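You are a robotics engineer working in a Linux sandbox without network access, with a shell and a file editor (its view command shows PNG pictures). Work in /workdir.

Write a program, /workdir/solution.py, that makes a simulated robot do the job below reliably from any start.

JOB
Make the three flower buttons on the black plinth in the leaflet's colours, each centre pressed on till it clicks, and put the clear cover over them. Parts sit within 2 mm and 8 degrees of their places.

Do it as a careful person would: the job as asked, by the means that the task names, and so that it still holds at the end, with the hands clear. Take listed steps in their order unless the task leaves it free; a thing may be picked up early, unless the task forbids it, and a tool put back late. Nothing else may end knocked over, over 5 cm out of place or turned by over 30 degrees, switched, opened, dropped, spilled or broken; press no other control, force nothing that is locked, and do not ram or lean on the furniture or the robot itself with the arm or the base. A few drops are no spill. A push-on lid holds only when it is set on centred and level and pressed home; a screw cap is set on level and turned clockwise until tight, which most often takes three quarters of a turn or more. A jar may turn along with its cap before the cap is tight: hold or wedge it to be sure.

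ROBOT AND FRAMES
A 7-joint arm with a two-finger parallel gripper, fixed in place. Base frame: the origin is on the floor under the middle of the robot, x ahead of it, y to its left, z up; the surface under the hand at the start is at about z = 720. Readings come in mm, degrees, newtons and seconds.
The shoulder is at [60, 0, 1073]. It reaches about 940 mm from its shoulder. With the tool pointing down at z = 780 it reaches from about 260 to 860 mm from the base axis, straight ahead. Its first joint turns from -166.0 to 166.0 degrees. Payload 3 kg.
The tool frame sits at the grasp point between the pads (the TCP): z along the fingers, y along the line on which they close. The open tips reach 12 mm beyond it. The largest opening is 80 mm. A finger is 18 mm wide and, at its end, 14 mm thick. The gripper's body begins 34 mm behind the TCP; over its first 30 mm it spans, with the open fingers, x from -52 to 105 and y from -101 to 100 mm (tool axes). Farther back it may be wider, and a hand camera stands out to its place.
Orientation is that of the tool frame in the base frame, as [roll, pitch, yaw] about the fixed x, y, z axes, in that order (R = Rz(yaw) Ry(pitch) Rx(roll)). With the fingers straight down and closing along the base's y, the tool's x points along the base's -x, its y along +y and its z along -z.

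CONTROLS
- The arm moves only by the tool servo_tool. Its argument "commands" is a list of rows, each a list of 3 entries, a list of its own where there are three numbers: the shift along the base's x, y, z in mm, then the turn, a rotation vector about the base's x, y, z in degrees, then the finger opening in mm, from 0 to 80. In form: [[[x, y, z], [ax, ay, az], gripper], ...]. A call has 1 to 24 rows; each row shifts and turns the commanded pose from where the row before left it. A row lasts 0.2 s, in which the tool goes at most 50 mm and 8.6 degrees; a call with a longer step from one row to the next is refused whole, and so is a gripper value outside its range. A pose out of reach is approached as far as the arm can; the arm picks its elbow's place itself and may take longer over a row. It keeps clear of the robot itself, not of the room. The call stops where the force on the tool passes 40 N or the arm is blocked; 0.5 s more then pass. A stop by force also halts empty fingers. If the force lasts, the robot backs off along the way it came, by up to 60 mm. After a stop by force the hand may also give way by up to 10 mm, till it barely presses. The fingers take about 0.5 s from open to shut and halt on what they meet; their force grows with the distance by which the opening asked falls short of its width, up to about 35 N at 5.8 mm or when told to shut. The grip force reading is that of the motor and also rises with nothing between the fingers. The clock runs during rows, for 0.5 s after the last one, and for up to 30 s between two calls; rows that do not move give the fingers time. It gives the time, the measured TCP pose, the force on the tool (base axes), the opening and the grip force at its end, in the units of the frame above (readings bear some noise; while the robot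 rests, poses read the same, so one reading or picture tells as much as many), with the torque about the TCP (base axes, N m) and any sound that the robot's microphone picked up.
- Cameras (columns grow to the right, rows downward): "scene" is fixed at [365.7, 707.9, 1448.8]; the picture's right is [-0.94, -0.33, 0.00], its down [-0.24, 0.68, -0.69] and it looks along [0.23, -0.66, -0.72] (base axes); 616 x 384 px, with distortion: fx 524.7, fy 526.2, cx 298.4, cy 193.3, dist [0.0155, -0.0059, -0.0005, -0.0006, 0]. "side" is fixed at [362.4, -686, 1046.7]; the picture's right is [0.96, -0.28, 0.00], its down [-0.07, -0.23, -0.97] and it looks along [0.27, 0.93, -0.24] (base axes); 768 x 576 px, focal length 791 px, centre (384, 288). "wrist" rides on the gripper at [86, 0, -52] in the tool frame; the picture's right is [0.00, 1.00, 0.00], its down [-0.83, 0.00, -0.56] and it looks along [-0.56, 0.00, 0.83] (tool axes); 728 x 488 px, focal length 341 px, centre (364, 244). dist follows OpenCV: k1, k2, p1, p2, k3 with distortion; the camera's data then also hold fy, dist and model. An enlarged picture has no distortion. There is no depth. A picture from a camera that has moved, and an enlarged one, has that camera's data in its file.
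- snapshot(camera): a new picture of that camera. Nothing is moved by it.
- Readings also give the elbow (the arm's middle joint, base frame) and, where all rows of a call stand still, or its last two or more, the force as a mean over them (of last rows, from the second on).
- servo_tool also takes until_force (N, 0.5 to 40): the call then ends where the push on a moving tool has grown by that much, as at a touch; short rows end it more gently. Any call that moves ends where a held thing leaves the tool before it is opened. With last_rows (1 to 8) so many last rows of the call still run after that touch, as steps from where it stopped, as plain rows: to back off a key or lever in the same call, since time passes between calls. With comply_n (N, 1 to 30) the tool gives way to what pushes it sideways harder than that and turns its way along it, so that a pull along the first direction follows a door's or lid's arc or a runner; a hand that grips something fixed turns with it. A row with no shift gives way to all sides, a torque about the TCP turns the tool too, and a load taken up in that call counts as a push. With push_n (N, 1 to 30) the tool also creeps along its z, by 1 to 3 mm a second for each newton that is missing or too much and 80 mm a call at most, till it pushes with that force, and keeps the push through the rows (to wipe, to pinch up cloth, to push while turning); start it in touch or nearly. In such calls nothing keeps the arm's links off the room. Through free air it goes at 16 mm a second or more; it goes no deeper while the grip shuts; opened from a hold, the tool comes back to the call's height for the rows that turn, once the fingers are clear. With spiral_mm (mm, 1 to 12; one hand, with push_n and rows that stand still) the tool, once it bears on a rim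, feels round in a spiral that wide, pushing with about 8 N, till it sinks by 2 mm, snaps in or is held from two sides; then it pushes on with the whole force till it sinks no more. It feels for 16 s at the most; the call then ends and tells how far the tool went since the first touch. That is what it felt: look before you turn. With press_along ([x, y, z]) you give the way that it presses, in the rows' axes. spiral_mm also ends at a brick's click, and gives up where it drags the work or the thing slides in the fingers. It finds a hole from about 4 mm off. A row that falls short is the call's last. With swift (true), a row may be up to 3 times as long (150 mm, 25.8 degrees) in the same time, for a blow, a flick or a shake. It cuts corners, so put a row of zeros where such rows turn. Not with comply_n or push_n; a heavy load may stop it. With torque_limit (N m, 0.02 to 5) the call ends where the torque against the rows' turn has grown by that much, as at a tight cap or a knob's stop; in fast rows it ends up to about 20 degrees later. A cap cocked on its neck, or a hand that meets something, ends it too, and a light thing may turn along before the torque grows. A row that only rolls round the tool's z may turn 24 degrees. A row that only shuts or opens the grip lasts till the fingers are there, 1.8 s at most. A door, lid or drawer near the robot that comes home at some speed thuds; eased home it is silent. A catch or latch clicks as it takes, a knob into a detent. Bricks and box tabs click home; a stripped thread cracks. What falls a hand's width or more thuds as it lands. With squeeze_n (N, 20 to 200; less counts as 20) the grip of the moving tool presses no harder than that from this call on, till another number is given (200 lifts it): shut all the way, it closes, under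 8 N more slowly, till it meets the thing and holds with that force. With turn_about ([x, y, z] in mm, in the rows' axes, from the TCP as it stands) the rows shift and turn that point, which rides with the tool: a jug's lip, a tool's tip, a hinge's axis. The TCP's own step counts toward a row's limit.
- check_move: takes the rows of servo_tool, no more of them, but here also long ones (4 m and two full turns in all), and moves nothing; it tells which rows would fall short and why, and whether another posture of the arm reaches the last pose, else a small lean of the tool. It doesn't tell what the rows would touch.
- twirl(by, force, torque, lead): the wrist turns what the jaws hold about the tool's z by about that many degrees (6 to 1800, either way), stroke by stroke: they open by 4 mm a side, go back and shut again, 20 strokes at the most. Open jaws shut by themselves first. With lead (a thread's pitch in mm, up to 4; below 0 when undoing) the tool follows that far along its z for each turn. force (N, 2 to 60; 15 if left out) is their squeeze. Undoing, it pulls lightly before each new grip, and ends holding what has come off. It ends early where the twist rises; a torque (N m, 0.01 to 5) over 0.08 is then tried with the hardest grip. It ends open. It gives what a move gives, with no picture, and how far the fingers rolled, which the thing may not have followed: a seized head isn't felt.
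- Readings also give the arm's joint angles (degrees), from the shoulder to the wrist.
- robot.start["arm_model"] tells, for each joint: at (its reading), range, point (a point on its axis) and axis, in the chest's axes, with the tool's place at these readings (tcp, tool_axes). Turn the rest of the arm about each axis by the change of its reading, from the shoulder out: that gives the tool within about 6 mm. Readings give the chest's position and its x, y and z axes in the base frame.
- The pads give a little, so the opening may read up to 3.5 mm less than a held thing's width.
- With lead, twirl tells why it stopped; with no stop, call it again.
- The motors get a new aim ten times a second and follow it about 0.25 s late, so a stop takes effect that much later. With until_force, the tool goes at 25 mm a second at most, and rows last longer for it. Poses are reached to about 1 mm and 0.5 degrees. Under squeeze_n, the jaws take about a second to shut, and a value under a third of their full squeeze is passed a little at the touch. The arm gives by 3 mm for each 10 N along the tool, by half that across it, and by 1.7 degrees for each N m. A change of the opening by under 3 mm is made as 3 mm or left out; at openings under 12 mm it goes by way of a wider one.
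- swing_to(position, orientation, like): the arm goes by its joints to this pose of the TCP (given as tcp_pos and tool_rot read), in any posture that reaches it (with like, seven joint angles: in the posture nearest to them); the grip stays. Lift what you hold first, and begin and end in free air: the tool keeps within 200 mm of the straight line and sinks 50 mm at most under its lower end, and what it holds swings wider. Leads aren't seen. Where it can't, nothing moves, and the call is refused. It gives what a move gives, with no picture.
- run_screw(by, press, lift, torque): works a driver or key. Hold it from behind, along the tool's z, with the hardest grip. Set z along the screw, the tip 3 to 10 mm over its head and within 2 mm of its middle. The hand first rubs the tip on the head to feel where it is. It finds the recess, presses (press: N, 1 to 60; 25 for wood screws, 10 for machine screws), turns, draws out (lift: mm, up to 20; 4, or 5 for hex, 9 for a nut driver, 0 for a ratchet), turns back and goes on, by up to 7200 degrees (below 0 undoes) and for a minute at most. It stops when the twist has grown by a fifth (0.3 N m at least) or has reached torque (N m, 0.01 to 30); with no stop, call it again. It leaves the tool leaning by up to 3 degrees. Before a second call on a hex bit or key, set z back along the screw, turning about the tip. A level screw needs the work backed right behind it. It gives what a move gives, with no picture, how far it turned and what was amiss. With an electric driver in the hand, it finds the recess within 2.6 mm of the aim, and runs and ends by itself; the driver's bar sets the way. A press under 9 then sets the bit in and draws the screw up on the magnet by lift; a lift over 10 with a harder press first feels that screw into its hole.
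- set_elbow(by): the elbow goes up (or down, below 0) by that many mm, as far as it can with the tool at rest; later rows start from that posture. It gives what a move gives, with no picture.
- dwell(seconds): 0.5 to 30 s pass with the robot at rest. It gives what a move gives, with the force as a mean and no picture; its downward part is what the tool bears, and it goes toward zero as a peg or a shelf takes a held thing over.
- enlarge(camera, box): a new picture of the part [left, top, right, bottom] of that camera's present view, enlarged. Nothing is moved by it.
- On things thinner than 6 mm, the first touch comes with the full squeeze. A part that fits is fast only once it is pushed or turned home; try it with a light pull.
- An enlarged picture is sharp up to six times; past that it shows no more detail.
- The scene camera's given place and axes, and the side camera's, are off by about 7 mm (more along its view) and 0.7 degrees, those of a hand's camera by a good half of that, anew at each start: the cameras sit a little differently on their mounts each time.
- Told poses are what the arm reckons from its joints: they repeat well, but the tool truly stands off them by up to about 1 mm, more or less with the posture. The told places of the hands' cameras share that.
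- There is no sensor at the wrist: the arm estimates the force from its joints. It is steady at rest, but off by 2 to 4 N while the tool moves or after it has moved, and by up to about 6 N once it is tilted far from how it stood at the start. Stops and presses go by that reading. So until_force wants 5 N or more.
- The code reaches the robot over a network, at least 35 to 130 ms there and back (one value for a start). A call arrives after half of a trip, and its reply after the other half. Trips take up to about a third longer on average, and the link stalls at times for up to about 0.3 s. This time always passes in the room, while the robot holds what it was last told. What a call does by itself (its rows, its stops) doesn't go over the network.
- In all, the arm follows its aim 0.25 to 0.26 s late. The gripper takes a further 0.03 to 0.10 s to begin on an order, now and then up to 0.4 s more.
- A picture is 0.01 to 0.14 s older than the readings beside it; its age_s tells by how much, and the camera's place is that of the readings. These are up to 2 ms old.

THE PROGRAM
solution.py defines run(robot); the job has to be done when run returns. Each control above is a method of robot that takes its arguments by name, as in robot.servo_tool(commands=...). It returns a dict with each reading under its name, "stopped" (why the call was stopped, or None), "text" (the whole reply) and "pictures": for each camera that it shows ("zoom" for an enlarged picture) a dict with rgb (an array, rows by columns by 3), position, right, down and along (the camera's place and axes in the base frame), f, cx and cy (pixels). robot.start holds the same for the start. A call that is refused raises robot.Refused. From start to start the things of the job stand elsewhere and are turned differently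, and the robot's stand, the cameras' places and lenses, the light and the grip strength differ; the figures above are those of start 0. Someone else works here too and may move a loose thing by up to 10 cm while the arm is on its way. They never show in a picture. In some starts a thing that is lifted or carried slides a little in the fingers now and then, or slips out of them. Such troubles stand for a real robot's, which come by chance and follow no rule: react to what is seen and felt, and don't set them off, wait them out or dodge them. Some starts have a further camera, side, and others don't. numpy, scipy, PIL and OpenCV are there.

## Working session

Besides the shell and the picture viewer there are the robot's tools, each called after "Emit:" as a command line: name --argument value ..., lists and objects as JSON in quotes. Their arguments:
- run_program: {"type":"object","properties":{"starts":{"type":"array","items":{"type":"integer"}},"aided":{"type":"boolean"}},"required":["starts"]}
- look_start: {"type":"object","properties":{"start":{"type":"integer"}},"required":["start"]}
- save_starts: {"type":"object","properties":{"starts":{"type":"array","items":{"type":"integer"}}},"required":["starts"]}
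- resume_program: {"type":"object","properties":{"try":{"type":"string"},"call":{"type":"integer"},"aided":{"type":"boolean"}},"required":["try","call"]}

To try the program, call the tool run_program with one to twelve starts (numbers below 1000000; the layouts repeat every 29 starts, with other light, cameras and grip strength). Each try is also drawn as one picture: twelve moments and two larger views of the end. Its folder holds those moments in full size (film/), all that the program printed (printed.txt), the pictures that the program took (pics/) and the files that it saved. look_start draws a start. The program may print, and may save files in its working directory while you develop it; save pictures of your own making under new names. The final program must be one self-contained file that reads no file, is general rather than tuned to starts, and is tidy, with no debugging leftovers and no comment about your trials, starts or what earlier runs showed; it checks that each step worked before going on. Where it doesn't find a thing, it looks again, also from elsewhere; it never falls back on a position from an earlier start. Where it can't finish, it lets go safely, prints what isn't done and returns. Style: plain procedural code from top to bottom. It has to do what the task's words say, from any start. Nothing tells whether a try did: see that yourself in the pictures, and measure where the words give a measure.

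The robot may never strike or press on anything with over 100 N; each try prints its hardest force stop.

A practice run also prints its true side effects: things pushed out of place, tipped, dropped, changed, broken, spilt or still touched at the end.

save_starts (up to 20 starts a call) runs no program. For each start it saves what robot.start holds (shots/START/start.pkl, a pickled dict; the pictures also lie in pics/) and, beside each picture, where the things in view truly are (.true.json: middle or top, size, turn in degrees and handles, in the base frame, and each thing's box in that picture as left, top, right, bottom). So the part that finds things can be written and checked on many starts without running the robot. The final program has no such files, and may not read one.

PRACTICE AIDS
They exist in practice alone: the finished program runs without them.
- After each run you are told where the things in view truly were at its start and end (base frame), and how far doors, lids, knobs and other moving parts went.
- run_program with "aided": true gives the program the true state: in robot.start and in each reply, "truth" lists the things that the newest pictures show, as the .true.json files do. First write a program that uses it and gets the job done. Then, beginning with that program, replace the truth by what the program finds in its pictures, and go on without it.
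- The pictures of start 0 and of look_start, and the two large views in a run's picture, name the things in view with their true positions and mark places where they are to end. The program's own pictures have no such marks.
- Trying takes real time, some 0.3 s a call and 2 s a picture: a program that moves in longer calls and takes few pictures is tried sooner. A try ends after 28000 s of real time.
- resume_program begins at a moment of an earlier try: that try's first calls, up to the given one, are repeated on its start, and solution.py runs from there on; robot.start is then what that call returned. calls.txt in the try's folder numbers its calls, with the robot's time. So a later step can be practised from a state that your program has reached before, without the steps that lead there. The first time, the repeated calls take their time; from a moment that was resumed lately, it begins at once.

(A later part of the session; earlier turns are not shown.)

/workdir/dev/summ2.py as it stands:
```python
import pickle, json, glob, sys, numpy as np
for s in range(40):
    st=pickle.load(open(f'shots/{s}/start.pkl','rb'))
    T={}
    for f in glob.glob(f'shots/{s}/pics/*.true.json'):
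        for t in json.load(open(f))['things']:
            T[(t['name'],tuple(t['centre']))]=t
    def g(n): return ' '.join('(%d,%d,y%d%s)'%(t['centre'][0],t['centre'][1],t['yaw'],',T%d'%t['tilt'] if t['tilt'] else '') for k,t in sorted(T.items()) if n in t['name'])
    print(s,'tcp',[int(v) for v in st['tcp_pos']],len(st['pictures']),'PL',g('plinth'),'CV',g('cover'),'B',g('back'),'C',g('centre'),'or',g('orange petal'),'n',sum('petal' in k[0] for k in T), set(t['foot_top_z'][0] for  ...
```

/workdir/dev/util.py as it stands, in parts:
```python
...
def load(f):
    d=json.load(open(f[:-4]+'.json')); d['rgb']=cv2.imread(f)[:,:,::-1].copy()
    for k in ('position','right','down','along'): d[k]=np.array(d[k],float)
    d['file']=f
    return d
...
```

```bash
cd /workdir; cat dev/p3_motion.py dev/p5_job.py
```

```text
# ---------------------------------------------------------------- what the hand must keep clear of

def box_points(low, high, spacing):
    """Points on the faces of a box."""
    axes = [np.linspace(a, b, int(np.ceil((b - a) / spacing)) + 1) for a, b in zip(low, high)]
    points = np.stack(np.meshgrid(*axes), -1).reshape(-1, 3)
    return points[(np.isclose(points, low) | np.isclose(points, high)).any(1)]


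def finger_points(opening):
    return np.vstack([box_points(low, high, 4.0) for low, high in finger_boxes(opening)])


BODY_POINTS = np.vstack([
    box_points((-22, -102, -60), (22, 102, -34), 12.0), box_points((-32, -110, -105), (32, 104, -60), 20.0),
    box_points((-53, -22, -102), (-32, 22, -56), 15.0), box_points((-62, -62, -240), (62, 62, -105), 30.0),
    apply(shift(94, 0, -64) @ turn(y=-34.0), box_points((-15, -15, -15), (15, 15, 15), 10.0))])

# Per kind its solids: half length and half width (no width where it is round), bottom and top.
SOLIDS = {"back": [(DISC_RADIUS, 0, -BACK_FOOT, 0), (POST_RADIUS, 0, 0, POST_HEIGHT)], "centre": [(7.5, 0, 0, 10)],
          "large": [(21, 0, -1.5, 1.5)], "small": [(15, 0, -1.5, 1.5)], "cover": [(COVER[0], COVER[1], -COVER[2], 0)],
          "plinth": [(BASE[0], BASE[1], -PLINTH_TOP, -STEP[2]), (STEP[0], STEP[1], -STEP[2], 0)]}


def distance_to(points, kind, pose):
    """The least distance of the points from a thing, below 0 inside it."""
    local = apply(inverse(pose), points)
    least = np.inf
    for half_x, half_y, bottom, top in SOLIDS[kind]:
        level = abs(local[:, :2]) - [half_x, half_y] if half_y else np.hypot(*local[:, :2].T)[:, None] - half_x
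        beyond = np.c_[level, abs(local[:, 2] - (top + bottom) / 2) - (top - bottom) / 2]
        least = min(least, (np.linalg.norm(np.maximum(beyond, 0), axis=1) + np.minimum(beyond.max(1), 0)).min())
    return least


def leaflet_gap(points):
    """The least distance of the points from the leaflet's plane, which is taken to go on sideways."""
    return apply(inverse(state["leaflet"]), points)[:, 2].min() if "leaflet" in state else np.inf


def clearance(tool, opening, skip=()):
    """The hand's least distance from the leaflet and the known things, and its body's from the table."""
    body = apply(tool, BODY_POINTS)
    points = np.vstack([body, apply(tool, finger_points(opening))])
    least = min(leaflet_gap(points) - 3.0, body[:, 2].min() - TABLE - 3.0)
    points = points[points[:, 2] < TABLE + 80.0]
    for thing in state["things"]:
        if len(points) and not any(thing is other for other in skip) and apart(tool, thing["pose"]) < 260.0:
            least = min(least, distance_to(points, thing["kind"], thing["pose"]))
    return least


def spare_reach(tool):
    """By how much the arm could stretch farther in this pose."""
    flange = tool[:3, 3] - 207.0 * tool[:3, 2] - SHOULDER
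    along = flange @ tool[:3, 2]
    return 719.0 - np.hypot(along, np.sqrt(flange @ flange - along ** 2) - 88.0)


def awkwardness(tool):
    """A cost for wrist headings far from the natural one; infinite out of reach."""
    heading = tool_angles(tool)[0] - bearing(tool[:3, 3])
    if not -92.0 <= heading <= 190.0 or spare_reach(tool) < 4.0:
        return np.inf
    return abs(heading) / 90.0 + max(12.0 - spare_reach(tool), 0.0) / 4.0


# ---------------------------------------------------------------- moving

def note(reply):
    """Keep the readings of a reply."""
    tool = shift(*reply["tcp_pos"])
    tool[:3, :3] = Rotation.from_euler("xyz", reply["tool_rot"], degrees=True).as_matrix()
    state.update(tool=tool, opening=reply["opening"], force=np.array(reply["ft_force"], float))
    state["clicks"] += reply["text"].lower().count("click")
    return reply


def servo(changes, **options):
    """Send rows of (shift, turn); stop at the first call that is stopped."""
    rows = [[[float(v) for v in change[:3]], [float(v) for v in change[3:]], float(state["grip"])] for change in changes]
    for first in range(0, len(rows), 24):
        reply = note(state["robot"].servo_tool(commands=rows[first:first + 24], **options))
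        if reply["stopped"]:
            break
    return reply


def poses_between(start, end, step):
    (heading, lean), (last_heading, last_lean) = tool_angles(start), tool_angles(end)
    way = end[:3, 3] - start[:3, 3]
    angle = np.hypot(last_heading - heading, np.linalg.norm(last_lean - lean))
    count = int(np.ceil(max(np.linalg.norm(way) / step, angle / 7.5, 1.0)))
    return [tool_pose(start[:3, 3] + t * way, heading + t * (last_heading - heading), lean + t * (last_lean - lean))
            for t in np.arange(1, count + 1) / count]


def move(*targets, step=35.0, rest=1, **options):
    """Go in straight lines through the targets."""
    poses = [state["tool"]]
    for target in targets:
        poses += poses_between(poses[-1], target, step)
    return servo([difference(a, b) for a, b in zip(poses, poses[1:])] + [np.zeros(6)] * rest, **options)


def settle(target, within=0.3):
    """Land on the target. The arm skips tiny steps, so each correction rides on a small bob."""
    bob = np.array([0, 0, 2.5, 0, 0, 0])
    for attempt in range(8):
        miss = difference(state["tool"], target)
        if np.hypot(*miss[:2]) < within + 0.03 * attempt and abs(miss[2]) < 0.7 and np.linalg.norm(miss[3:]) < 0.6:
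            return
        servo([bob + miss, -bob])


def set_grip(opening):
    state["grip"] = float(np.clip(opening, 0.0, 80.0))
    return servo([np.zeros(6)] * 3)


def at_height(pose, z):
    return shift(z=z - pose[2, 3]) @ pose


def travel(target, opening=None, hanging=0.0):
    """Rise over the things, go across, keeping off the leaflet, and come down on the target."""
    here = state["tool"]
    lowest = min(apply(pose, np.vstack([BODY_POINTS, [0, 0, TIP + hanging]]))[:, 2].min() - pose[2, 3] for pose in (here, target))
    height = max(TABLE + 62.0 - lowest, min(here[2, 3], target[2, 3]))
    start, end = (at_height(pose, max(pose[2, 3], height)) for pose in (here, target))
    across = [end]
    if "leaflet" in state:
        away = unit(state["leaflet"][:3, 2] * [1, 1, 0])
        gap = min(leaflet_gap(apply(pose, BODY_POINTS)) for pose in poses_between(start, end, 20.0))
        if gap < min(12.0, *(leaflet_gap(apply(pose, BODY_POINTS)) - 1.0 for pose in (start, end))):
            across = [shift(*away * (25.0 - gap)) @ pose for pose in (start, end)] + [end]
    if start[2, 3] > here[2, 3] + 3.0:
        move(start, step=20.0, rest=0)
    if opening is not None:
        state["grip"] = opening
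    return move(*across, target, rest=2)


def look(points, margin=6.0):
    """An enlarged hand-camera picture of these points, or None if they lie outside its view."""
    lens = state["lens"]
    pixels = project({**lens, "pose": state["tool"] @ state["camera"] @ state["mount"]}, points)
    distance = np.linalg.norm(np.mean(points, 0) - apply(state["tool"], state["camera"][:3, 3]))
    size = np.array(lens["size"], float)
    low, high = pixels.min(0) - margin * lens["f"] / distance, pixels.max(0) + margin * lens["f"] / distance
    low, high = np.clip(low, 0, size), np.clip(high, 0, size)
    if (high - low < 6).any():
        return None
    half = size / 2 * np.clip(((high - low) / size).max(), 1 / 6, 1.0)
    middle = np.clip((low + high) / 2, half, size - half)
    box = [int(round(v)) for v in (*(middle - half), *(middle + half))]
    return hand_view(state["robot"].enlarge(camera="wrist", box=box)["pictures"]["zoom"])


def look_at(kind, pose, margin=6.0):
    """The views (one or none) of a thing from where the hand stands."""
    corners = [box_points((-x, -(y or x), bottom), (x, y or x, top), 1000.0) for x, y, bottom, top in SOLIDS[kind][-1 if kind == "plinth" else 0:]]
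    view = look(apply(pose, np.vstack(corners)), margin)
    return [view] if view else []


def viewpoint(point, height, ahead, heading=None):
    """A free pose in reach with the TCP that high over the point and up to that far beyond it."""
    heading = bearing(point) if heading is None else heading
    pose = tool_pose(point + [0, 0, height] + ahead * direction(heading), heading)
    for _ in range(40):
        if spare_reach(pose) > 15.0 and leaflet_gap(apply(pose, BODY_POINTS)) > 20.0:
            break
        pose = shift(*-6.0 * direction(bearing(point))) @ pose
    return pose


# ---------------------------------------------------------------- picking up

# Per kind: the width between the pads, the opening to come in with, and the fingertips' level in its frame.
GRIPS = {"back": (7.0, 17.0, 1.3), "large": (39.7, 50.0, -3.5), "small": (28.3, 38.0, -2.6),
         "centre": (15.0, 22.0, 1.3), "cover": (57.0, 70.0, -13.0)}
TIP_CORNERS = np.array([(x, y, z) for y in (-1, 1) for x, z in ((-9, 7), (-5, TIP), (5, TIP), (9, 7))], float)
RESTING = (3.0, 3.0, 0.4, 0.3, 0.3, 10.0)
IN_HAND = (1.5, 1.5, 1.0, 4.0, 4.0, 4.0)


def grasp_pose(thing, heading, lean):
    """The tool with its pads about the thing's axis and its lowest fingertip at the proper level."""
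    kind, pose = thing["kind"], thing["pose"]
    width, _, level = GRIPS[kind]
    tool = tool_pose((0, 0, 0), heading, lean)
    local = np.eye(4)
    local[:3, :3] = pose[:3, :3].T @ tool[:3, :3]
    local = shift(*-apply(local, [0, 0, 8.0])) @ local
    lowest = apply(local, TIP_CORNERS * [1, width / 2, 1])[:, 2].min()
    tool = pose @ shift(z=level - lowest) @ local
    if kind in PETALS:
        offset, radius = PETALS[kind]
        side = np.sign(np.cos(np.radians(5 * (bearing(inverse(pose)[:3, :3] @ tool[:3, 1])))))
        tool = tool @ shift(y=side * (offset + radius - width / 2))
    return tool


def grasp_headings(thing):
    yaw = bearing(thing["pose"][:3, 0])
    if thing["kind"] in PETALS:
        return yaw + 18.0 + 36.0 * np.arange(10)
    return yaw + np.array([0.0, 180.0]) if thing["kind"] == "cover" else bearing(thing["pose"][:3, 3]) + np.arange(-90.0, 181.0, 15.0)


def plan_grasp(thing):
    """The best heading and lean to take the thing with, or None."""
    kind, pose = thing["kind"], thing["pose"]
    opening = GRIPS[kind][1]
    outward = -direction(bearing(pose[:3, 3]) + 90.0)
    own = lean_onto(pose[:3, 2]) if tilt_of(pose) > 10.0 else np.zeros(3)
    leans = [own * share for share in (1.0, 0.75, 0.5)] if own.any() else [outward * tilt for tilt in (0, 5, 10, 15, 20, 25, 30, 35)]
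    options = []
    for lean in leans:
        for heading in grasp_headings(thing):
            tool = grasp_pose(thing, heading, lean)
            cost = awkwardness(tool)
            if np.isfinite(cost):
                askew = np.degrees(np.arcsin(abs(tool[:3, :2].T @ pose[:3, 2])))
                cost += askew[0] / 5.0 + askew[1] / 2.0
                options.append((cost, heading, lean, tool))
    best = (np.inf, None)
    for cost, heading, lean, tool in sorted(options, key=lambda option: option[0]):
        if cost < best[0]:
            gap = min(clearance(tool @ shift(z=-back), opening, [thing]) for back in (0.0, 12.0, 30.0))
            cost += 2.0 * max(5.0 - gap, 0.0) + 50.0 * (gap < 0.5) + clutter_cost(tool, opening)
            best = min(best, (cost, (heading, lean)), key=lambda pair: pair[0])
    return best[1]


def guesses_for(kind, pose):
    """The ways in which a thing at about this pose may lie."""
    x, y = pose[:2, 3]
    if kind in PETALS:
        return [shift(x, y, pose[2, 3]) @ turn(z=yaw) for yaw in range(0, 72, 6)]
    if kind == "cover":
        return [pose @ turn(z=yaw) for yaw in range(-4, 5)]
    if kind == "centre":
        return [shift(x, y, TABLE)]
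    tipped = [shift(x, y, TABLE + 9.0) @ turn(z=way) @ turn(y=TIPPED) for way in range(0, 360, 20)]
    return [shift(x, y, TABLE + BACK_FOOT)] + tipped


def slack_for(thing):
    return (3.0, 3.0, 1.0, 8.0, 8.0, 8.0) if tilt_of(thing["pose"]) > 10.0 else RESTING


def inspect(thing):
    """Look at the thing from above and fit it there: the views, or None if it is not in its place."""
    kind = thing["kind"]
    travel(viewpoint(thing["pose"][:3, 3], 130.0 if kind == "cover" else 85.0, 50.0), 80.0)
    views = look_at(kind, thing["pose"], 14.0)
    score, pose = best_fit(views, kind, guesses_for(kind, thing["pose"]), 8.0, RESTING)
    pose = fit(views, kind, pose, slack_for({"pose": pose}))
    if agreement(views, kind, pose) < 0.35:
        return None
    thing["pose"] = pose
    note_clutter(thing)
    return views


def see_held(thing, held):
    """Look at the thing in the fingers: its pose in the tool frame, or None if it is not seen there."""
    kind = thing["kind"]
    pose = state["tool"] @ held
    views = look_at(kind, pose)
    pose = fit(views, kind, pose, IN_HAND, (3.0, 1.5, 0.8, 0.5, 0.4))
    return inverse(state["tool"]) @ pose if agreement(views, kind, pose) > 0.3 else None


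def holding(kind):
    return GRIPS[kind][0] - 5.5 < state["opening"] < GRIPS[kind][0] + 3.5


def pick(thing):
    """Take the thing up: its pose in the tool frame, or None."""
    kind = thing["kind"]
    views = inspect(thing)
    plan = plan_grasp(thing) if views else None
    if plan is None:
        return None
    travel(grasp_pose(thing, *plan) @ shift(z=-32.0), GRIPS[kind][1])
    close_views = look_at(kind, thing["pose"])
    pose = fit(views + close_views, kind, thing["pose"], slack_for(thing))
    if agreement(close_views, kind, pose) < 0.3:
        return None
    thing["pose"] = pose
    tool = grasp_pose(thing, *plan)
    if move(tool @ shift(z=-2.5), step=5.0, rest=0, until_force=7.0)["stopped"]:
        move(tool @ shift(z=-32.0))
        return None
    move(tool)
    settle(tool)
    set_grip(0.0)
    held = inverse(state["tool"]) @ pose
    if not holding(kind):
        set_grip(GRIPS[kind][1])
        move(tool @ shift(z=-32.0))
        return None
    move(shift(z=10.0) @ tool, step=5.0, rest=0)
    move(shift(z=45.0) @ tool, step=15.0)
    return see_held(thing, held) if holding(kind) else None


# ---------------------------------------------------------------- setting down

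# Per kind: its origin's height over the plinth when seated, and how far over that it first meets its guide.
SEATED = {"back": (2.0, 7.0), "large": (3.5, 11.0), "small": (6.5, 8.0), "centre": (8.0, 5.0), "cover": (28.0, 6.0)}


def seat_poses(kind, seat):
    """All poses in which the part is rightly seated."""
    plinth = state["plinth"]["pose"]
    pose = plinth @ shift(SEATS[seat], 0, SEATED[kind][0])
    if kind in ("large", "small", "centre"):
        pose[:2, 3] = state["stacks"][seat][0]["pose"][:2, 3]
    yaws = {"large": np.arange(0, 360, 72), "small": np.arange(36, 360, 72), "cover": (0, 180)}.get(kind, np.arange(0, 360, 10))
    return [pose @ turn(z=yaw) for yaw in yaws]


def release_opening(kind):
    return GRIPS[kind][0] + 7.0


def plan_seat(thing, held, seat):
    """Which of the seat's poses suits the hand best."""
    kind, costs = thing["kind"], []
    for goal in seat_poses(kind, seat):
        tool = goal @ inverse(held)
        cost = awkwardness(tool)
        if np.isfinite(cost):
            gap = clearance(tool, release_opening(kind), [thing, state["plinth"]] + state["stacks"][seat])
            cost += 2.0 * max(5.0 - gap, 0.0)
        costs.append(cost)
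    return int(np.argmin(costs))


def see_post(seat):
    back = state["stacks"][seat][0]
    view = look(apply(back["pose"], [[0, 0, 8.0]]), 12.0)
    pose = fit([view], "post", back["pose"], (1.0, 1.0, 0.05, 0.1, 0.1, 0.1), (1.0, 0.6, 0.4))
    return agreement([view], "post", pose), pose


def place(thing, held, seat):
    kind = thing["kind"]
    choice = plan_seat(thing, held, seat)
    entry = SEATED[kind][1]
    hanging = 25.0 if kind == "cover" else 10.0
    goal = seat_poses(kind, seat)[choice]
    travel(shift(z=entry + (30.0 if kind == "cover" else 20.0)) @ goal @ inverse(held), hanging=hanging)
    held = see_held(thing, held)
    if held is None:
        return False
    if kind in ("back", "cover"):
        views = look_at("plinth", state["plinth"]["pose"])
        pose = fit(views, "plinth", state["plinth"]["pose"], (1.0, 1.0, 0.05, 0.02, 0.02, 0.5))
        agreement(views, "plinth", pose)
    else:
        see_post(seat)
    tool = goal @ inverse(held)
    lowest_tip = apply(tool, TIP_CORNERS * [1, GRIPS[kind][0] / 2, 1])[:, 2].min()
    floor = state["plinth"]["pose"][2, 3] + {"back": 2.0, "large": 0.0, "small": 5.0, "centre": 8.0, "cover": -6.0}[kind]
    tool = shift(z=max(floor + 0.7 - lowest_tip, 0.0)) @ tool
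    above = at_height(tool, (goal @ inverse(held))[2, 3] + entry + 2.5)
    move(above, step=10.0)
    settle(above, 0.25)
    move(tool, step=2.5, rest=0, until_force=6.0)
    if kind == "centre":
        clicks = state["clicks"]
        for _ in range(6):
            servo([np.array([0, 0, -2.0, 0, 0, 0])])
            if state["clicks"] > clicks or state["force"][2] > 30.0:
                break
        servo([np.array([0, 0, state["force"][2] / 3.3, 0, 0, 0])])
    set_grip(release_opening(kind))
    move(shift(z=32.0) @ state["tool"], step=10.0)
    views = look_at(kind, goal)
    thing["pose"] = fit(views, kind, goal, (1.0, 1.0, 0.3, 1.0, 1.0, 5.0))
    agreement(views, kind, thing["pose"])
    if kind != "cover":
        state["stacks"][seat].append(thing)
    return True


# ---------------------------------------------------------------- the job

def calibrate():
    """Touch the plinth for its height, then look at it from several sides to learn how the camera sits."""
    plinth = state["plinth"]["pose"]
    middle = plinth[:3, 3]
    facing = bearing(middle)
    views = []
    for turned, height, ahead, aside in ((0, 115, 45, 55), (0, 115, 45, -55), (-75, 60, 0, 0), (0, 60, 0, 0), (80, 60, 0, 0), (150, 110, 0, 0)):
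        point = middle + aside * direction(facing + 90.0)
        travel(viewpoint(point, height, ahead, facing + turned), 80.0)
        views += look_at("plinth", plinth, 10.0)
    spot = tool_pose(apply(plinth, [27.5, 0, TIP + 14.0]), facing)
    travel(spot, 0.0)
    move(shift(z=-22.0) @ spot, step=2.0, rest=0, until_force=6.0)
    height = state["tool"][2, 3] - TIP
    move(spot)
    error, state["plinth"]["pose"], spread = solve_mount(views, plinth, height)
    state["mount"] = mount_pose(error)


def run(robot):
    wrist = robot.start["pictures"]["wrist"]
    state.clear()
    state.update(robot=robot, clicks=0, grip=80.0, mount=np.eye(4), stacks=[[], [], []], things=[])
    note(robot.start)
    state["camera"] = inverse(state["tool"]) @ told_pose(wrist)
    state["lens"] = {"f": wrist["f"], "middle": np.array([wrist["cx"], wrist["cy"]]), "size": wrist["rgb"].shape[1::-1]}
    survey()
    calibrate()
    steps = [("back", None, seat) for seat in range(3)]
    steps += [("large", colour, seat) for seat, colour in enumerate(("orange", "pink", "green"))]
    steps += [("small", colour, seat) for seat, colour in enumerate(("white", "yellow", "red"))]
    steps += [("centre", None, seat) for seat in range(3)] + [("cover", None, 1)]
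    for kind, colour, seat in steps:
        thing = next_thing(kind, colour)
        held = pick(thing)
        if held is None or not place(thing, held, seat):
            print("failed", kind, colour, seat)
            return
    travel(shift(z=100.0) @ state["tool"], 80.0)
```

```bash
cd /workdir; cat dev/aided.py dev/debug.py dev/off.py dev/tile.py dev/base.py; ls runs shots | head -80
```

```text
def clutter_cost(tool, opening): return 0.0
def note_clutter(thing): pass
def survey():
    robot = state["robot"]
    scene = robot.start["pictures"]["scene"]
    aim = scene["position"] + scene["along"] * (TABLE - scene["position"][2]) / scene["along"][2]
    b = bearing(aim)
    truth = list(robot.start["truth"])
    for turned, radius, z in ((-22, 470, 990), (0, 470, 990), (24, 470, 990), (20, 690, 960), (0, 690, 960), (-20, 690, 960)):
        travel(tool_pose(radius * direction(b + turned) + [0, 0, z], b + turned), 80.0)
        out = robot.snapshot(camera="wrist"); hand_view(out["pictures"]["wrist"]); truth += out["truth"]
    seen = set()
    for t in truth:
        key = (t["name"], tuple(t["centre"]))
        if key in seen: continue
        seen.add(key); x, y, z = t["centre"]; n = t["name"].split()
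        P = lambda z: shift(x, y, z) @ turn(z=t["yaw"])
        if "plinth" in n: state["plinth"] = {"kind": "plinth", "pose": P(747.0)}; state["things"].append(state["plinth"])
        elif "back" in n: state["things"].append({"kind": "back", "colour": None, "pose": P(729.0)})
        elif "centre" in n: state["things"].append({"kind": "centre", "colour": None, "pose": P(720.0)})
        elif "cover" in n: state["things"].append({"kind": "cover", "colour": None, "pose": P(754.0)})
        elif "petal" in n: state["things"].append({"kind": n[0], "colour": n[1], "pose": P(742.5)})
        elif n == ["leaflet"]:
            print(t)
            if "leaflet" not in state or np.linalg.norm(aim[:2] - [x, y]) < np.linalg.norm(aim[:2] - state["leaflet"][:2, 3]):
                state["leaflet"] = P(z) @ turn(x=65.0) @ shift(z=3.0)
    print([t["kind"] for t in state["things"]], state.get("leaflet"))
def next_thing(kind, colour):
    used = [t for s in state["stacks"] for t in s]
    return min((t for t in state["things"] if t["kind"] == kind and t["colour"] == colour and not any(t is u for u in used)), key=lambda t: np.hypot(*t["pose"][:2, 3]))




# ======== development logging
import time as _time
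np.set_printoptions(precision=2, suppress=True, linewidth=200)
_log = {"calls": 0, "ims": [], "t": 0}
def _show(p): return '%s yaw %.1f tilt %.1f' % (p[:3, 3], bearing(p[:3, 0]), tilt_of(p))
def _say(*a): print('[%d %.0fs]' % (_log["calls"], _log["t"]), *a, flush=True)
class _Spy:
    def __init__(s, r): s._r = r; s.start = r.start; s.Refused = r.Refused
    def __getattr__(s, n):
        def f(**k):
            out = getattr(s._r, n)(**k); _log["calls"] += 1; _log["t"] = out.get("t", _log["t"])
            if out.get("truth"): _log.setdefault("truths", []).append(out["truth"])
            if n == "servo_tool":
                lines = [l for l in out["text"].split("\n") if l.split(":")[0] not in ("t","tcp_pos","tool_rot","ft_force","moment","opening","finger_force","joint angles","elbow","chest position","chest axes") and not l.startswith("joints allow")]
                _say('   servo', len(k["commands"]), {a: b for a, b in k.items() if a != "commands"} or '', 'g%.0f' % k["commands"][-1][2], out["tcp_pos"], out["tool_rot"], 'F', out["ft_force"], 'o', out["opening"], *lines)
            return out
        return f
def _wrap(name, after):
    inner = globals()[name]
    def f(*a, **k):
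        out = inner(*a, **k); after(out, *a, **k); return out
    globals()[name] = f
def _agreed(out, views, kind, pose):
    import sys
    who = sys._getframe(2).f_code.co_name
    if who in ("<genexpr>", "<listcomp>", "best_fit") or not views: return
    _say('agree', who, kind, '%.2f' % out, _show(pose), '| tool', _show(inverse(state["tool"]) @ pose), 'pic', views[-1].get("n"))
    im = views[-1]["rgb"].copy()
    for u in visible_outline(views[-1], kind, pose)[1]: cv2.circle(im, tuple(np.round(u * 16).astype(int).tolist()), 26, (0, 255, 0), -1, cv2.LINE_AA, 4)
    im = cv2.resize(im, (364, 244), interpolation=cv2.INTER_AREA)
    cv2.putText(im, '%d %s %s %.2f' % (_log["calls"], who, kind, out), (3, 14), 0, 0.45, (255, 255, 0), 1)
    cv2.imwrite('fit_%04d_%d_%s_%s.jpg' % (_log["calls"], len(_log["ims"]), who, kind), im[:, :, ::-1]); _log["ims"].append(0)
def _viewed(out, picture):
    out["n"] = _log["calls"]
    _log.setdefault("views", {})[_log["calls"]] = {k: out[k] for k in ("told", "pose", "f", "middle", "tool", "opening")}
_wrap("agreement", _agreed)
_wrap("hand_view", _viewed)
_wrap("solve_mount", lambda out, v, p, h: _say('mount', out[0], _show(out[1]), 'spread %.2f' % out[2]))
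_wrap("plan_grasp", lambda out, t: _say('plan', t["kind"], _show(t["pose"]), out, out and 'gap %.1f reach %.1f' % (clearance(grasp_pose(t, *out[:2]), GRIPS[t["kind"]][1], [t]), spare_reach(grasp_pose(t, *out[:2])))))
_wrap("pick", lambda out, t: _say('PICK', t["kind"], t.get("colour"), None if out is None else _show(out)))
_wrap("place", lambda out, t, h, s: _say('PLACE', t["kind"], t.get("colour"), s, out, 'in plinth', _show(inverse(state["plinth"]["pose"]) @ t["pose"])))
_run = run
def run(robot):
    import pickle
    try: _run(_Spy(robot))
    finally:
        pickle.dump({"views": _log.get("views"), "truths": _log.get("truths"), "mount": state.get("mount"), "leaflet": state.get("leaflet"),
                     "things": [{k: v for k, v in t.items() if k in ("kind", "colour", "pose")} for t in state["things"]]}, open("log.pkl", "wb"))
# offline helpers: load the program's functions and saved pictures
import sys, json, glob, os, pickle, time, cv2, numpy as np
for _f in sorted(glob.glob('/workdir/dev/p[0-9]_*.py')): exec(compile(open(_f).read(),_f,'exec'))
np.set_printoptions(precision=2,suppress=True,linewidth=170)
NOM=np.eye(4); NOM[:3,:3]=Rotation.from_matrix(np.array([[0,1,0],[-.827,0,-.562],[-.562,0,.827]]).T).as_matrix(); NOM[:3,3]=[86.5,0,-52.5]
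state.update(mount=np.eye(4),stacks=[[],[],[]])
def loadv(f,opening=80):
    d=json.load(open(f[:-4]+'.json')); d['rgb']=cv2.imread(f)[:,:,::-1].copy()
    state['tool']=told_pose(d)@inverse(NOM); state['opening']=opening
    v=hand_view(d); v['file']=f; return v
def draw(view,kind,pose,im=None,col=(0,255,0)):
    im=view['rgb'].copy() if im is None else im
    for u in visible_outline(view,kind,pose)[1]: cv2.circle(im,tuple(np.round(u*16).astype(int).tolist()),20,col,-1,cv2.LINE_AA,4)
    return im
def sheet(ims,out,cols=3,w=480,labels=None):
    t=[]
    for i,im in enumerate(ims):
        im=cv2.resize(im,(w,int(w*im.shape[0]/im.shape[1])),interpolation=cv2.INTER_AREA)
        if labels: cv2.putText(im,str(labels[i]),(3,14),0,0.45,(255,255,0),1)
        t.append(im)
    h=max(i.shape[0] for i in t); t=[np.vstack([i,np.zeros((h-i.shape[0],w,3),np.uint8)]) for i in t]
    while len(t)%cols: t.append(np.zeros_like(t[0]))
    cv2.imwrite(out,np.vstack([np.hstack(t[i:i+cols]) for i in range(0,len(t),cols)])[:,:,::-1])
def show(p): return '%s yaw %.1f tilt %.1f'%(p[:3,3],bearing(p[:3,0]),tilt_of(p))
import sys, cv2, numpy as np
# usage: tile.py out cols width files...
out,cols,w=sys.argv[1],int(sys.argv[2]),int(sys.argv[3]); ims=[]
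for f in sys.argv[4:]:
    rot=f.endswith('@'); f=f.rstrip('@')
    im=cv2.imread(f)
    if rot: im=im[::-1,::-1].copy()
    im=cv2.resize(im,(w,int(w*im.shape[0]/im.shape[1])),interpolation=cv2.INTER_AREA)
    cv2.putText(im,f.split('/')[-1][:22],(3,14),0,0.45,(0,255,255),1); ims.append(im)
h=max(i.shape[0] for i in ims)
ims=[np.vstack([i,np.zeros((h-i.shape[0],w,3),np.uint8)]) for i in ims]
while len(ims)%cols: ims.append(np.zeros_like(ims[0]))
cv2.imwrite(out,np.vstack([np.hstack(ims[i:i+cols]) for i in range(0,len(ims),cols)]))
import numpy as np, cv2, pickle
from scipy.spatial.transform import Rotation as Rot
def pose(r): return np.array(r['tcp_pos'],float), Rot.from_euler('xyz',r['tool_rot'],degrees=True)
def go(robot,r,p,R,g):
    p0,R0=pose(r); d=np.array(p)-p0; w=(R*R0.inv()).as_rotvec(degrees=True)
    n=int(max(1,np.ceil(np.linalg.norm(d)/35),np.ceil(np.linalg.norm(w)/7)))
    return robot.servo_tool(commands=[[list(d/n),list(w/n),g]]*n+[[[0,0,0],[0,0,0],g]])
def down(yaw): return Rot.from_euler('xyz',[180,0,180+yaw],degrees=True)
def proj(c,P):
    d=np.array(P,float)-c['position']; z=d@c['along']
    return np.array([c['cx']+c['f']*(d@c['right'])/z, c['cy']+c['f']*(d@c['down'])/z]), z
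def zoom(robot,cam,c,P,rad):
    u,z=proj(c,P); h=rad*c['f']/z; w=h*c['rgb'].shape[1]/c['rgb'].shape[0]
    H,W=c['rgb'].shape[:2]
    return robot.enlarge(camera=cam,box=[max(0,int(u[0]-w)),max(0,int(u[1]-h)),min(W,int(u[0]+w)),min(H,int(u[1]+h))])
runs:
003_start0
004_start0
005_start3
006_start3
007_start0
008_start0
009_start0

shots:
0
1
10
11
12
13
14
15
16
17
18
19
2
20
21
22
23
24
25
26
27
28
29
3
30
31
32
33
34
35
36
37
38
39
4
5
6
7
8
9
```

View /workdir/start0/pics/000_scene.png

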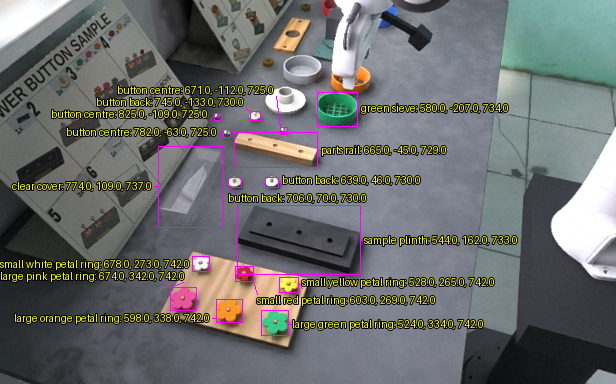

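View /workdir/start0/pics/000_side.png

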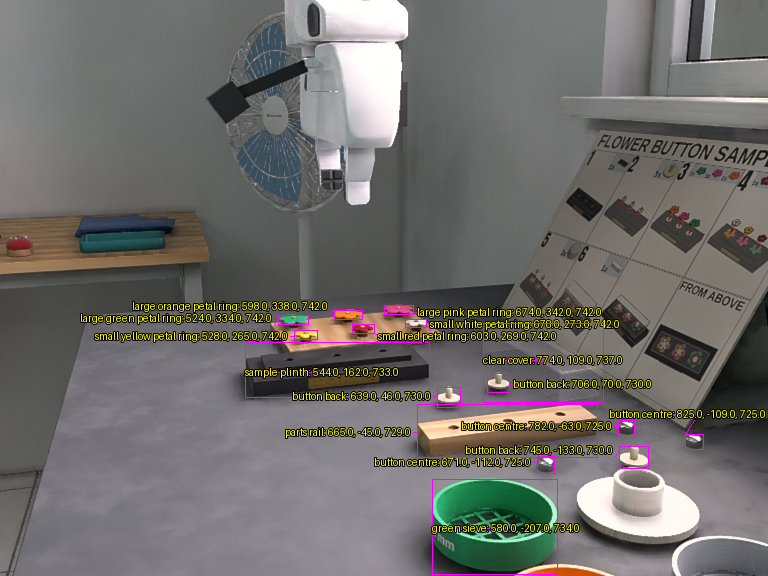

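```bash
cd /workdir; ls runs/009_start0 | head -20; ls runs/009_start0/pics | head -30; cat shots/0/pics/000_scene.true.json | python3 -c "
import json,sys
for t in json.load(sys.stdin): print(t)"; python3 dev/summ2.py
```

```text
calls.txt
film
film.png
fit_0030_0_inspect_back.jpg
fit_0032_1_pick_back.jpg
fit_0039_2_see_held_back.jpg
fit_0042_3_see_held_back.jpg
fit_0043_4_place_plinth.jpg
fit_0055_5_place_back.jpg
fit_0057_6_inspect_back.jpg
fit_0059_7_pick_back.jpg
fit_0067_8_see_held_back.jpg
fit_0070_9_see_held_back.jpg
fit_0071_10_place_plinth.jpg
fit_0077_11_place_back.jpg
fit_0079_12_inspect_back.jpg
fit_0081_13_pick_back.jpg
fit_0087_14_see_held_back.jpg
fit_0090_15_see_held_back.jpg
fit_0091_16_place_plinth.jpg
000_scene.json
000_scene.png
000_side.json
000_side.png
000_wrist.json
000_wrist.png
002_wrist.json
002_wrist.png
004_wrist.json
004_wrist.png
007_wrist.json
007_wrist.png
009_wrist.json
009_wrist.png
012_wrist.json
012_wrist.png
014_wrist.json
014_wrist.png
017_zoom.json
017_zoom.png
019_zoom.json
019_zoom.png
022_zoom.json
022_zoom.png
024_zoom.json
024_zoom.png
027_zoom.json
027_zoom.png
029_zoom.json
029_zoom.png
time_s
things
0 tcp [511, -31, 968] 3 PL (544,162,y0) CV (774,109,y-86) B (639,46,y107) (706,70,y-160) (745,-133,y-66) C (671,-112,y-86) (782,-63,y-152) (825,-109,y-112) or (598,338,y-87) n 6 {720.0}
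1 tcp [410, -199, 1004] 3 PL (588,104,y120) CV (774,116,y-79) B (591,-87,y-117) (802,-150,y88) (804,-44,y-98) C (466,47,y-14) (507,-43,y-105) (771,-133,y82) or (589,375,y-62) n 6 {720.0}
2 tcp [381, 300, 1003] 3 PL (761,124,y-4) CV (583,148,y-93) B (561,-46,y47) (765,238,y143) (805,0,y38) C (719,216,y105) (824,200,y-25) (863,42,y-18) or (709,417,y-68) n 6 {720.0}
3 tcp [472, -112, 1003] 3 PL (698,102,y-91) CV (806,85,y-95) B (591,-21,y-40) (595,30,y-75) (697,-130,y171,T38) C (474,92,y80) (550,34,y68) (694,-112,y-66) or (715,322,y-87) n 6 {720.0}
4 tcp [481, -120, 965] 3 PL (695,10,y-90) CV (820,10,y-92) B (587,125,y115) (713,-188,y-48) (823,-170,y102) C (549,19,y176) (617,-79,y-157) (760,38,y160) or (733,225,y-88) n 6 {720.0}
5 tcp [316, 361, 973] 3 PL (699,56,y-91) CV (817,32,y-92) B (579,186,y88) (606,92,y8) (626,-23,y57) C (595,-85,y112) (619,-141,y138) (765,-139,y140) or (650,326,y-91) n 6 {720.0}
6 tcp [-174, 367, 1074] 3 PL (198,572,y89) CV (202,773,y5) B (333,580,y-17) (408,776,y-165) (443,573,y77) C (282,558,y-145) (283,451,y-37) (350,678,y15) or (-32,650,y24) n 6 {720.0}
7 tcp [541, 20, 975] 3 PL (558,225,y29) CV (736,181,y-89) B (550,93,y61) (733,-21,y75) (815,94,y168) C (682,11,y135) (785,45,y-7) (801,-23,y96) or (668,471,y-105) n 6 {720.0}
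8 tcp [351, 146, 1065] 3 PL (723,123,y89) CV (838,137,y-109) B (610,-58,y-49) (633,130,y175) (649,45,y-76) C (536,-109,y136) (852,9,y12) (918,-41,y3) or (717,367,y-99) n 6 {720.0}
9 tcp [212, 432, 1038] 3 PL (510,114,y170) CV (777,167,y-90) B (530,-41,y-30) (595,-91,y-7) (760,-118,y-95) C (664,52,y-150) (715,7,y146) (806,-16,y19) or (555,360,y-53) n 6 {720.0}
10 tcp [186, 352, 977] 3 PL (634,115,y-96) CV (761,152,y-77) B (511,13,y143) (732,-82,y-83) (807,0,y0) C (549,158,y136) (710,13,y129) (816,-147,y70) or (575,373,y-77) n 6 {720.0}
11 tcp [437, 208, 1008] 3 PL (467,-66,y90) CV (771,7,y-93) B (523,-206,y104) (647,14,y65,T38) (682,-170,y-17) C (653,-23,y-97) (658,-69,y131) (779,-209,y-63) or (607,188,y-128) n 6 {720.0}
12 tcp [405, 385, 974] 3 PL (652,124,y-86) CV (765,112,y-97) B (527,-23,y-112) (576,101,y71) (798,-12,y161) C (497,122,y-173) (506,18,y-169) (736,-99,y137) or (653,388,y-91) n 6 {720.0}
13 tcp [546, 42, 1049] 3 PL (723,69,y-88) CV (854,96,y-73) B (642,202,y130) (767,-167,y-138) (894,-100,y-88) C (600,-154,y48) (614,-14,y-135) (852,-41,y-73) or (741,333,y-89) n 6 {720.0}
14 tcp [482, 55, 1036] 3 PL (548,114,y3) CV (852,107,y-90) B (581,16,y133) (658,-53,y89) (729,53,y-14) C (697,-75,y164) (739,166,y-179) (796,90,y145) or (706,363,y-128) n 6 {720.0}
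15 tcp [424, 103, 985] 3 PL (709,-8,y-93) CV (540,-29,y-77) B (809,-193,y-170) (840,18,y-171) (856,-102,y114) C (466,-102,y-65) (549,-181,y-46) (628,-194,y-65) or (734,237,y-83) n 6 {720.0}
16 tcp [365, 391, 969] 3 PL (676,74,y-95) CV (798,90,y-108) B (596,12,y173) (648,-136,y-114) (825,-225,y-102) C (650,-179,y-102) (810,-153,y-136) (845,-73,y-50) or (706,314,y-102) n 6 {720.0}
17 tcp [405, 271, 994] 3 PL (580,144,y44) CV (746,231,y-91) B (635,-38,y-121) (782,32,y141) (797,-108,y-18) C (408,62,y-53) (537,-61,y174) (709,-39,y-39) or (585,395,y-106) n 6 {720.0}
18 tcp [320, 408, 1020] 3 PL (624,68,y-177) CV (870,24,y-90) B (775,67,y-34) (901,-160,y118) (909,-108,y62) C (736,-18,y-115) (749,-89,y22) (800,-61,y81) or (725,225,y-89) n 6 {720.0}
19 tcp [417, 248, 998] 3 PL (524,186,y177) CV (770,210,y-92) B (511,270,y58) (513,34,y47) (554,99,y-156) C (672,150,y79) (705,-10,y165) (807,20,y147) or (595,470,y-111) n 6 {720.0}
20 tcp [508, -90, 1031] 3 PL (583,53,y-178) CV (765,83,y-85) B (632,-26,y116) (773,-74,y-170) (787,-178,y-41) C (547,-18,y-66) (598,-18,y-125) (807,-62,y-13) or (673,320,y-110) n 6 {720.0}
21 tcp [507, 27, 1027] 3 PL (586,225,y173) CV (760,131,y-90) B (525,314,y-139) (706,-77,y165) (778,-31,y21) C (526,-52,y123) (600,100,y-47) (695,100,y29) or (677,421,y-88) n 6 {720.0}
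22 tcp [524, 62, 973] 3 PL (705,39,y90) CV (798,80,y-90) B (563,210,y-160) (610,-158,y9) (805,-147,y-67) C (550,-63,y152) (576,11,y48) (850,-99,y-138) or (741,328,y-102) n 6 {720.0}
23 tcp [468, 202, 1071] 3 PL (552,-1,y173) CV (780,27,y-88) B (584,-159,y-177) (635,-126,y-172) (765,-138,y33) C (541,102,y-130) (702,133,y73) (704,9,y100) or (634,320,y-78) n 6 {720.0}
24 tcp [438, -43, 1004] 3 PL (704,219,y-92) CV (825,284,y-96) B (552,66,y136) (618,210,y-19) (807,0,y-144) C (546,24,y148) (627,306,y174) (785,148,y179) or (649,463,y-87) n 6 {720.0}
25 tcp [391, 335, 985] 3 PL (677,105,y-87) CV (790,99,y-82) B (525,-19,y145) (605,-94,y-115) (722,-119,y-10) C (587,53,y87) (676,-119,y13) (801,-182,y-34) or (680,377,y-61) n 6 {720.0}
26 tcp [406, -126, 984] 3 PL (664,45,y6) CV (862,178,y-97) B (746,-90,y50) (791,144,y-88) (918,-27,y-1) C (623,-74,y-28) (739,182,y49) (853,6,y129) or (696,367,y-103) n 6 {720.0}
27 tcp [387, -90, 1026] 3 PL (558,16,y15) CV (760,30,y-99) B (522,-150,y-179) (538,-105,y-57) (765,-159,y-172) C (484,-125,y36) (704,-177,y41) (795,-180,y84) or (649,307,y-120) n 6 {720.0}
28 tcp [441, 94, 997] 3 PL (559,115,y-75) CV (775,88,y-98) B (572,-99,y-50) (651,-104,y101) (699,157,y-135) C (442,-94,y52) (654,148,y-157) (684,59,y42) or (602,368,y-105) n 6 {720.0}
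29 tcp [534, 27, 1019] 3 PL (544,162,y0) CV (774,108,y-86) B (639,46,y107) (706,70,y-160) (745,-133,y-66) C (671,-112,y-86) (782,-64,y-152) (825,-109,y-112) or (599,338,y-87) n 6 {720.0}
30 tcp [381, 355, 1041] 3 PL (588,104,y120) CV (774,116,y-79) B (591,-87,y-117) (802,-150,y88) (804,-44,y-98) C (466,47,y-14) (507,-43,y-105) (771,-133,y82) or (589,375,y-62) n 6 {720.0}
31 tcp [496, -65, 1058] 3 PL (761,124,y-4) CV (583,148,y-93) B (561,-46,y47) (765,238,y143) (805,-1,y38) C (719,215,y105) (824,199,y-25) (863,42,y-18) or (709,417,y-68) n 6 {720.0}
32 tcp [466, -132, 1042] 3 PL (698,102,y-91) CV (806,85,y-95) B (591,-21,y-40) (595,30,y-74) (697,-130,y171,T38) C (474,92,y80) (550,34,y68) (694,-112,y-66) or (715,322,y-87) n 6 {720.0}
33 tcp [465, 44, 1018] 3 PL (695,10,y-90) CV (820,10,y-92) B (587,125,y115) (713,-188,y-48) (823,-170,y102) C (549,19,y176) (617,-79,y-157) (760,38,y160) or (733,225,y-88) n 6 {720.0}
34 tcp [440, -202, 991] 3 PL (699,56,y-91) CV (817,32,y-92) B (579,186,y88) (606,92,y8) (626,-23,y57) C (595,-84,y112) (619,-141,y138) (765,-139,y140) or (650,326,y-91) n 6 {720.0}
35 tcp [55, 480, 1044] 3 PL (198,572,y89) CV (202,773,y5) B (333,580,y-17) (408,776,y-165) (443,573,y77) C (282,558,y-145) (283,451,y-37) (350,678,y15) or (-32,650,y24) n 6 {720.0}
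36 tcp [379, 366, 1009] 3 PL (558,225,y29) CV (736,181,y-89) B (550,93,y61) (733,-21,y75) (815,94,y168) C (682,11,y135) (785,45,y-7) (801,-23,y96) or (668,471,y-105) n 6 {720.0}
37 tcp [440, -202, 966] 3 PL (723,123,y89) CV (838,137,y-109) B (610,-58,y-49) (633,130,y175) (649,45,y-76) C (536,-109,y136) (852,9,y12) (918,-41,y3) or (717,367,y-99) n 6 {720.0}
38 tcp [407, -213, 1018] 3 PL (510,114,y170) CV (777,167,y-90) B (530,-41,y-30) (595,-91,y-7) (760,-118,y-95) C (664,53,y-150) (715,7,y147) (806,-15,y19) or (555,360,y-53) n 6 {720.0}
39 tcp [431, 334, 1063] 3 PL (634,115,y-96) CV (761,152,y-77) B (511,13,y143) (732,-82,y-83) (807,0,y0) C (549,158,y136) (710,13,y129) (816,-147,y70) or (575,373,y-77) n 6 {720.0}
```

```bash
cd /workdir; python3 dev/tile.py dev/m.png 3 600 runs/009_start0/pics/{002,004,007,009,012,014}_wrist.png; python3 - <<'E'
import pickle
l=pickle.load(open('/workdir/runs/009_start0/log.pkl','rb'))
seen=set()
for tr in l['truths']:
    for t in tr:
        k=(t['name'],)
        if 'leaflet' in t['name'] and (t['name'],tuple(t['centre'])) not in seen: seen.add((t['name'],tuple(t['centre']))); print(t)
print(l['mount'])
E
```

```text
{'name': 'leaflet', 'centre': [925.0, 129.0, 853.0], 'size': [420.0, 193.0, 265.0], 'yaw': -89.0, 'tilt': 0, 'foot_top_z': [720.0, 985.0]}
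{'name': 'leaflet', 'centre': [928.0, 129.0, 853.0], 'size': [420.0, 193.0, 265.0], 'yaw': -88.0, 'tilt': 0, 'foot_top_z': [720.0, 985.0]}
[[ 0.9999698  -0.00566416 -0.00532074 -3.110934  ]
 [ 0.00564488  0.99997747 -0.00363217  0.81796557]
 [ 0.0053412   0.00360203  0.99997925  0.65830448]
 [ 0.          0.          0.          1.        ]]
```

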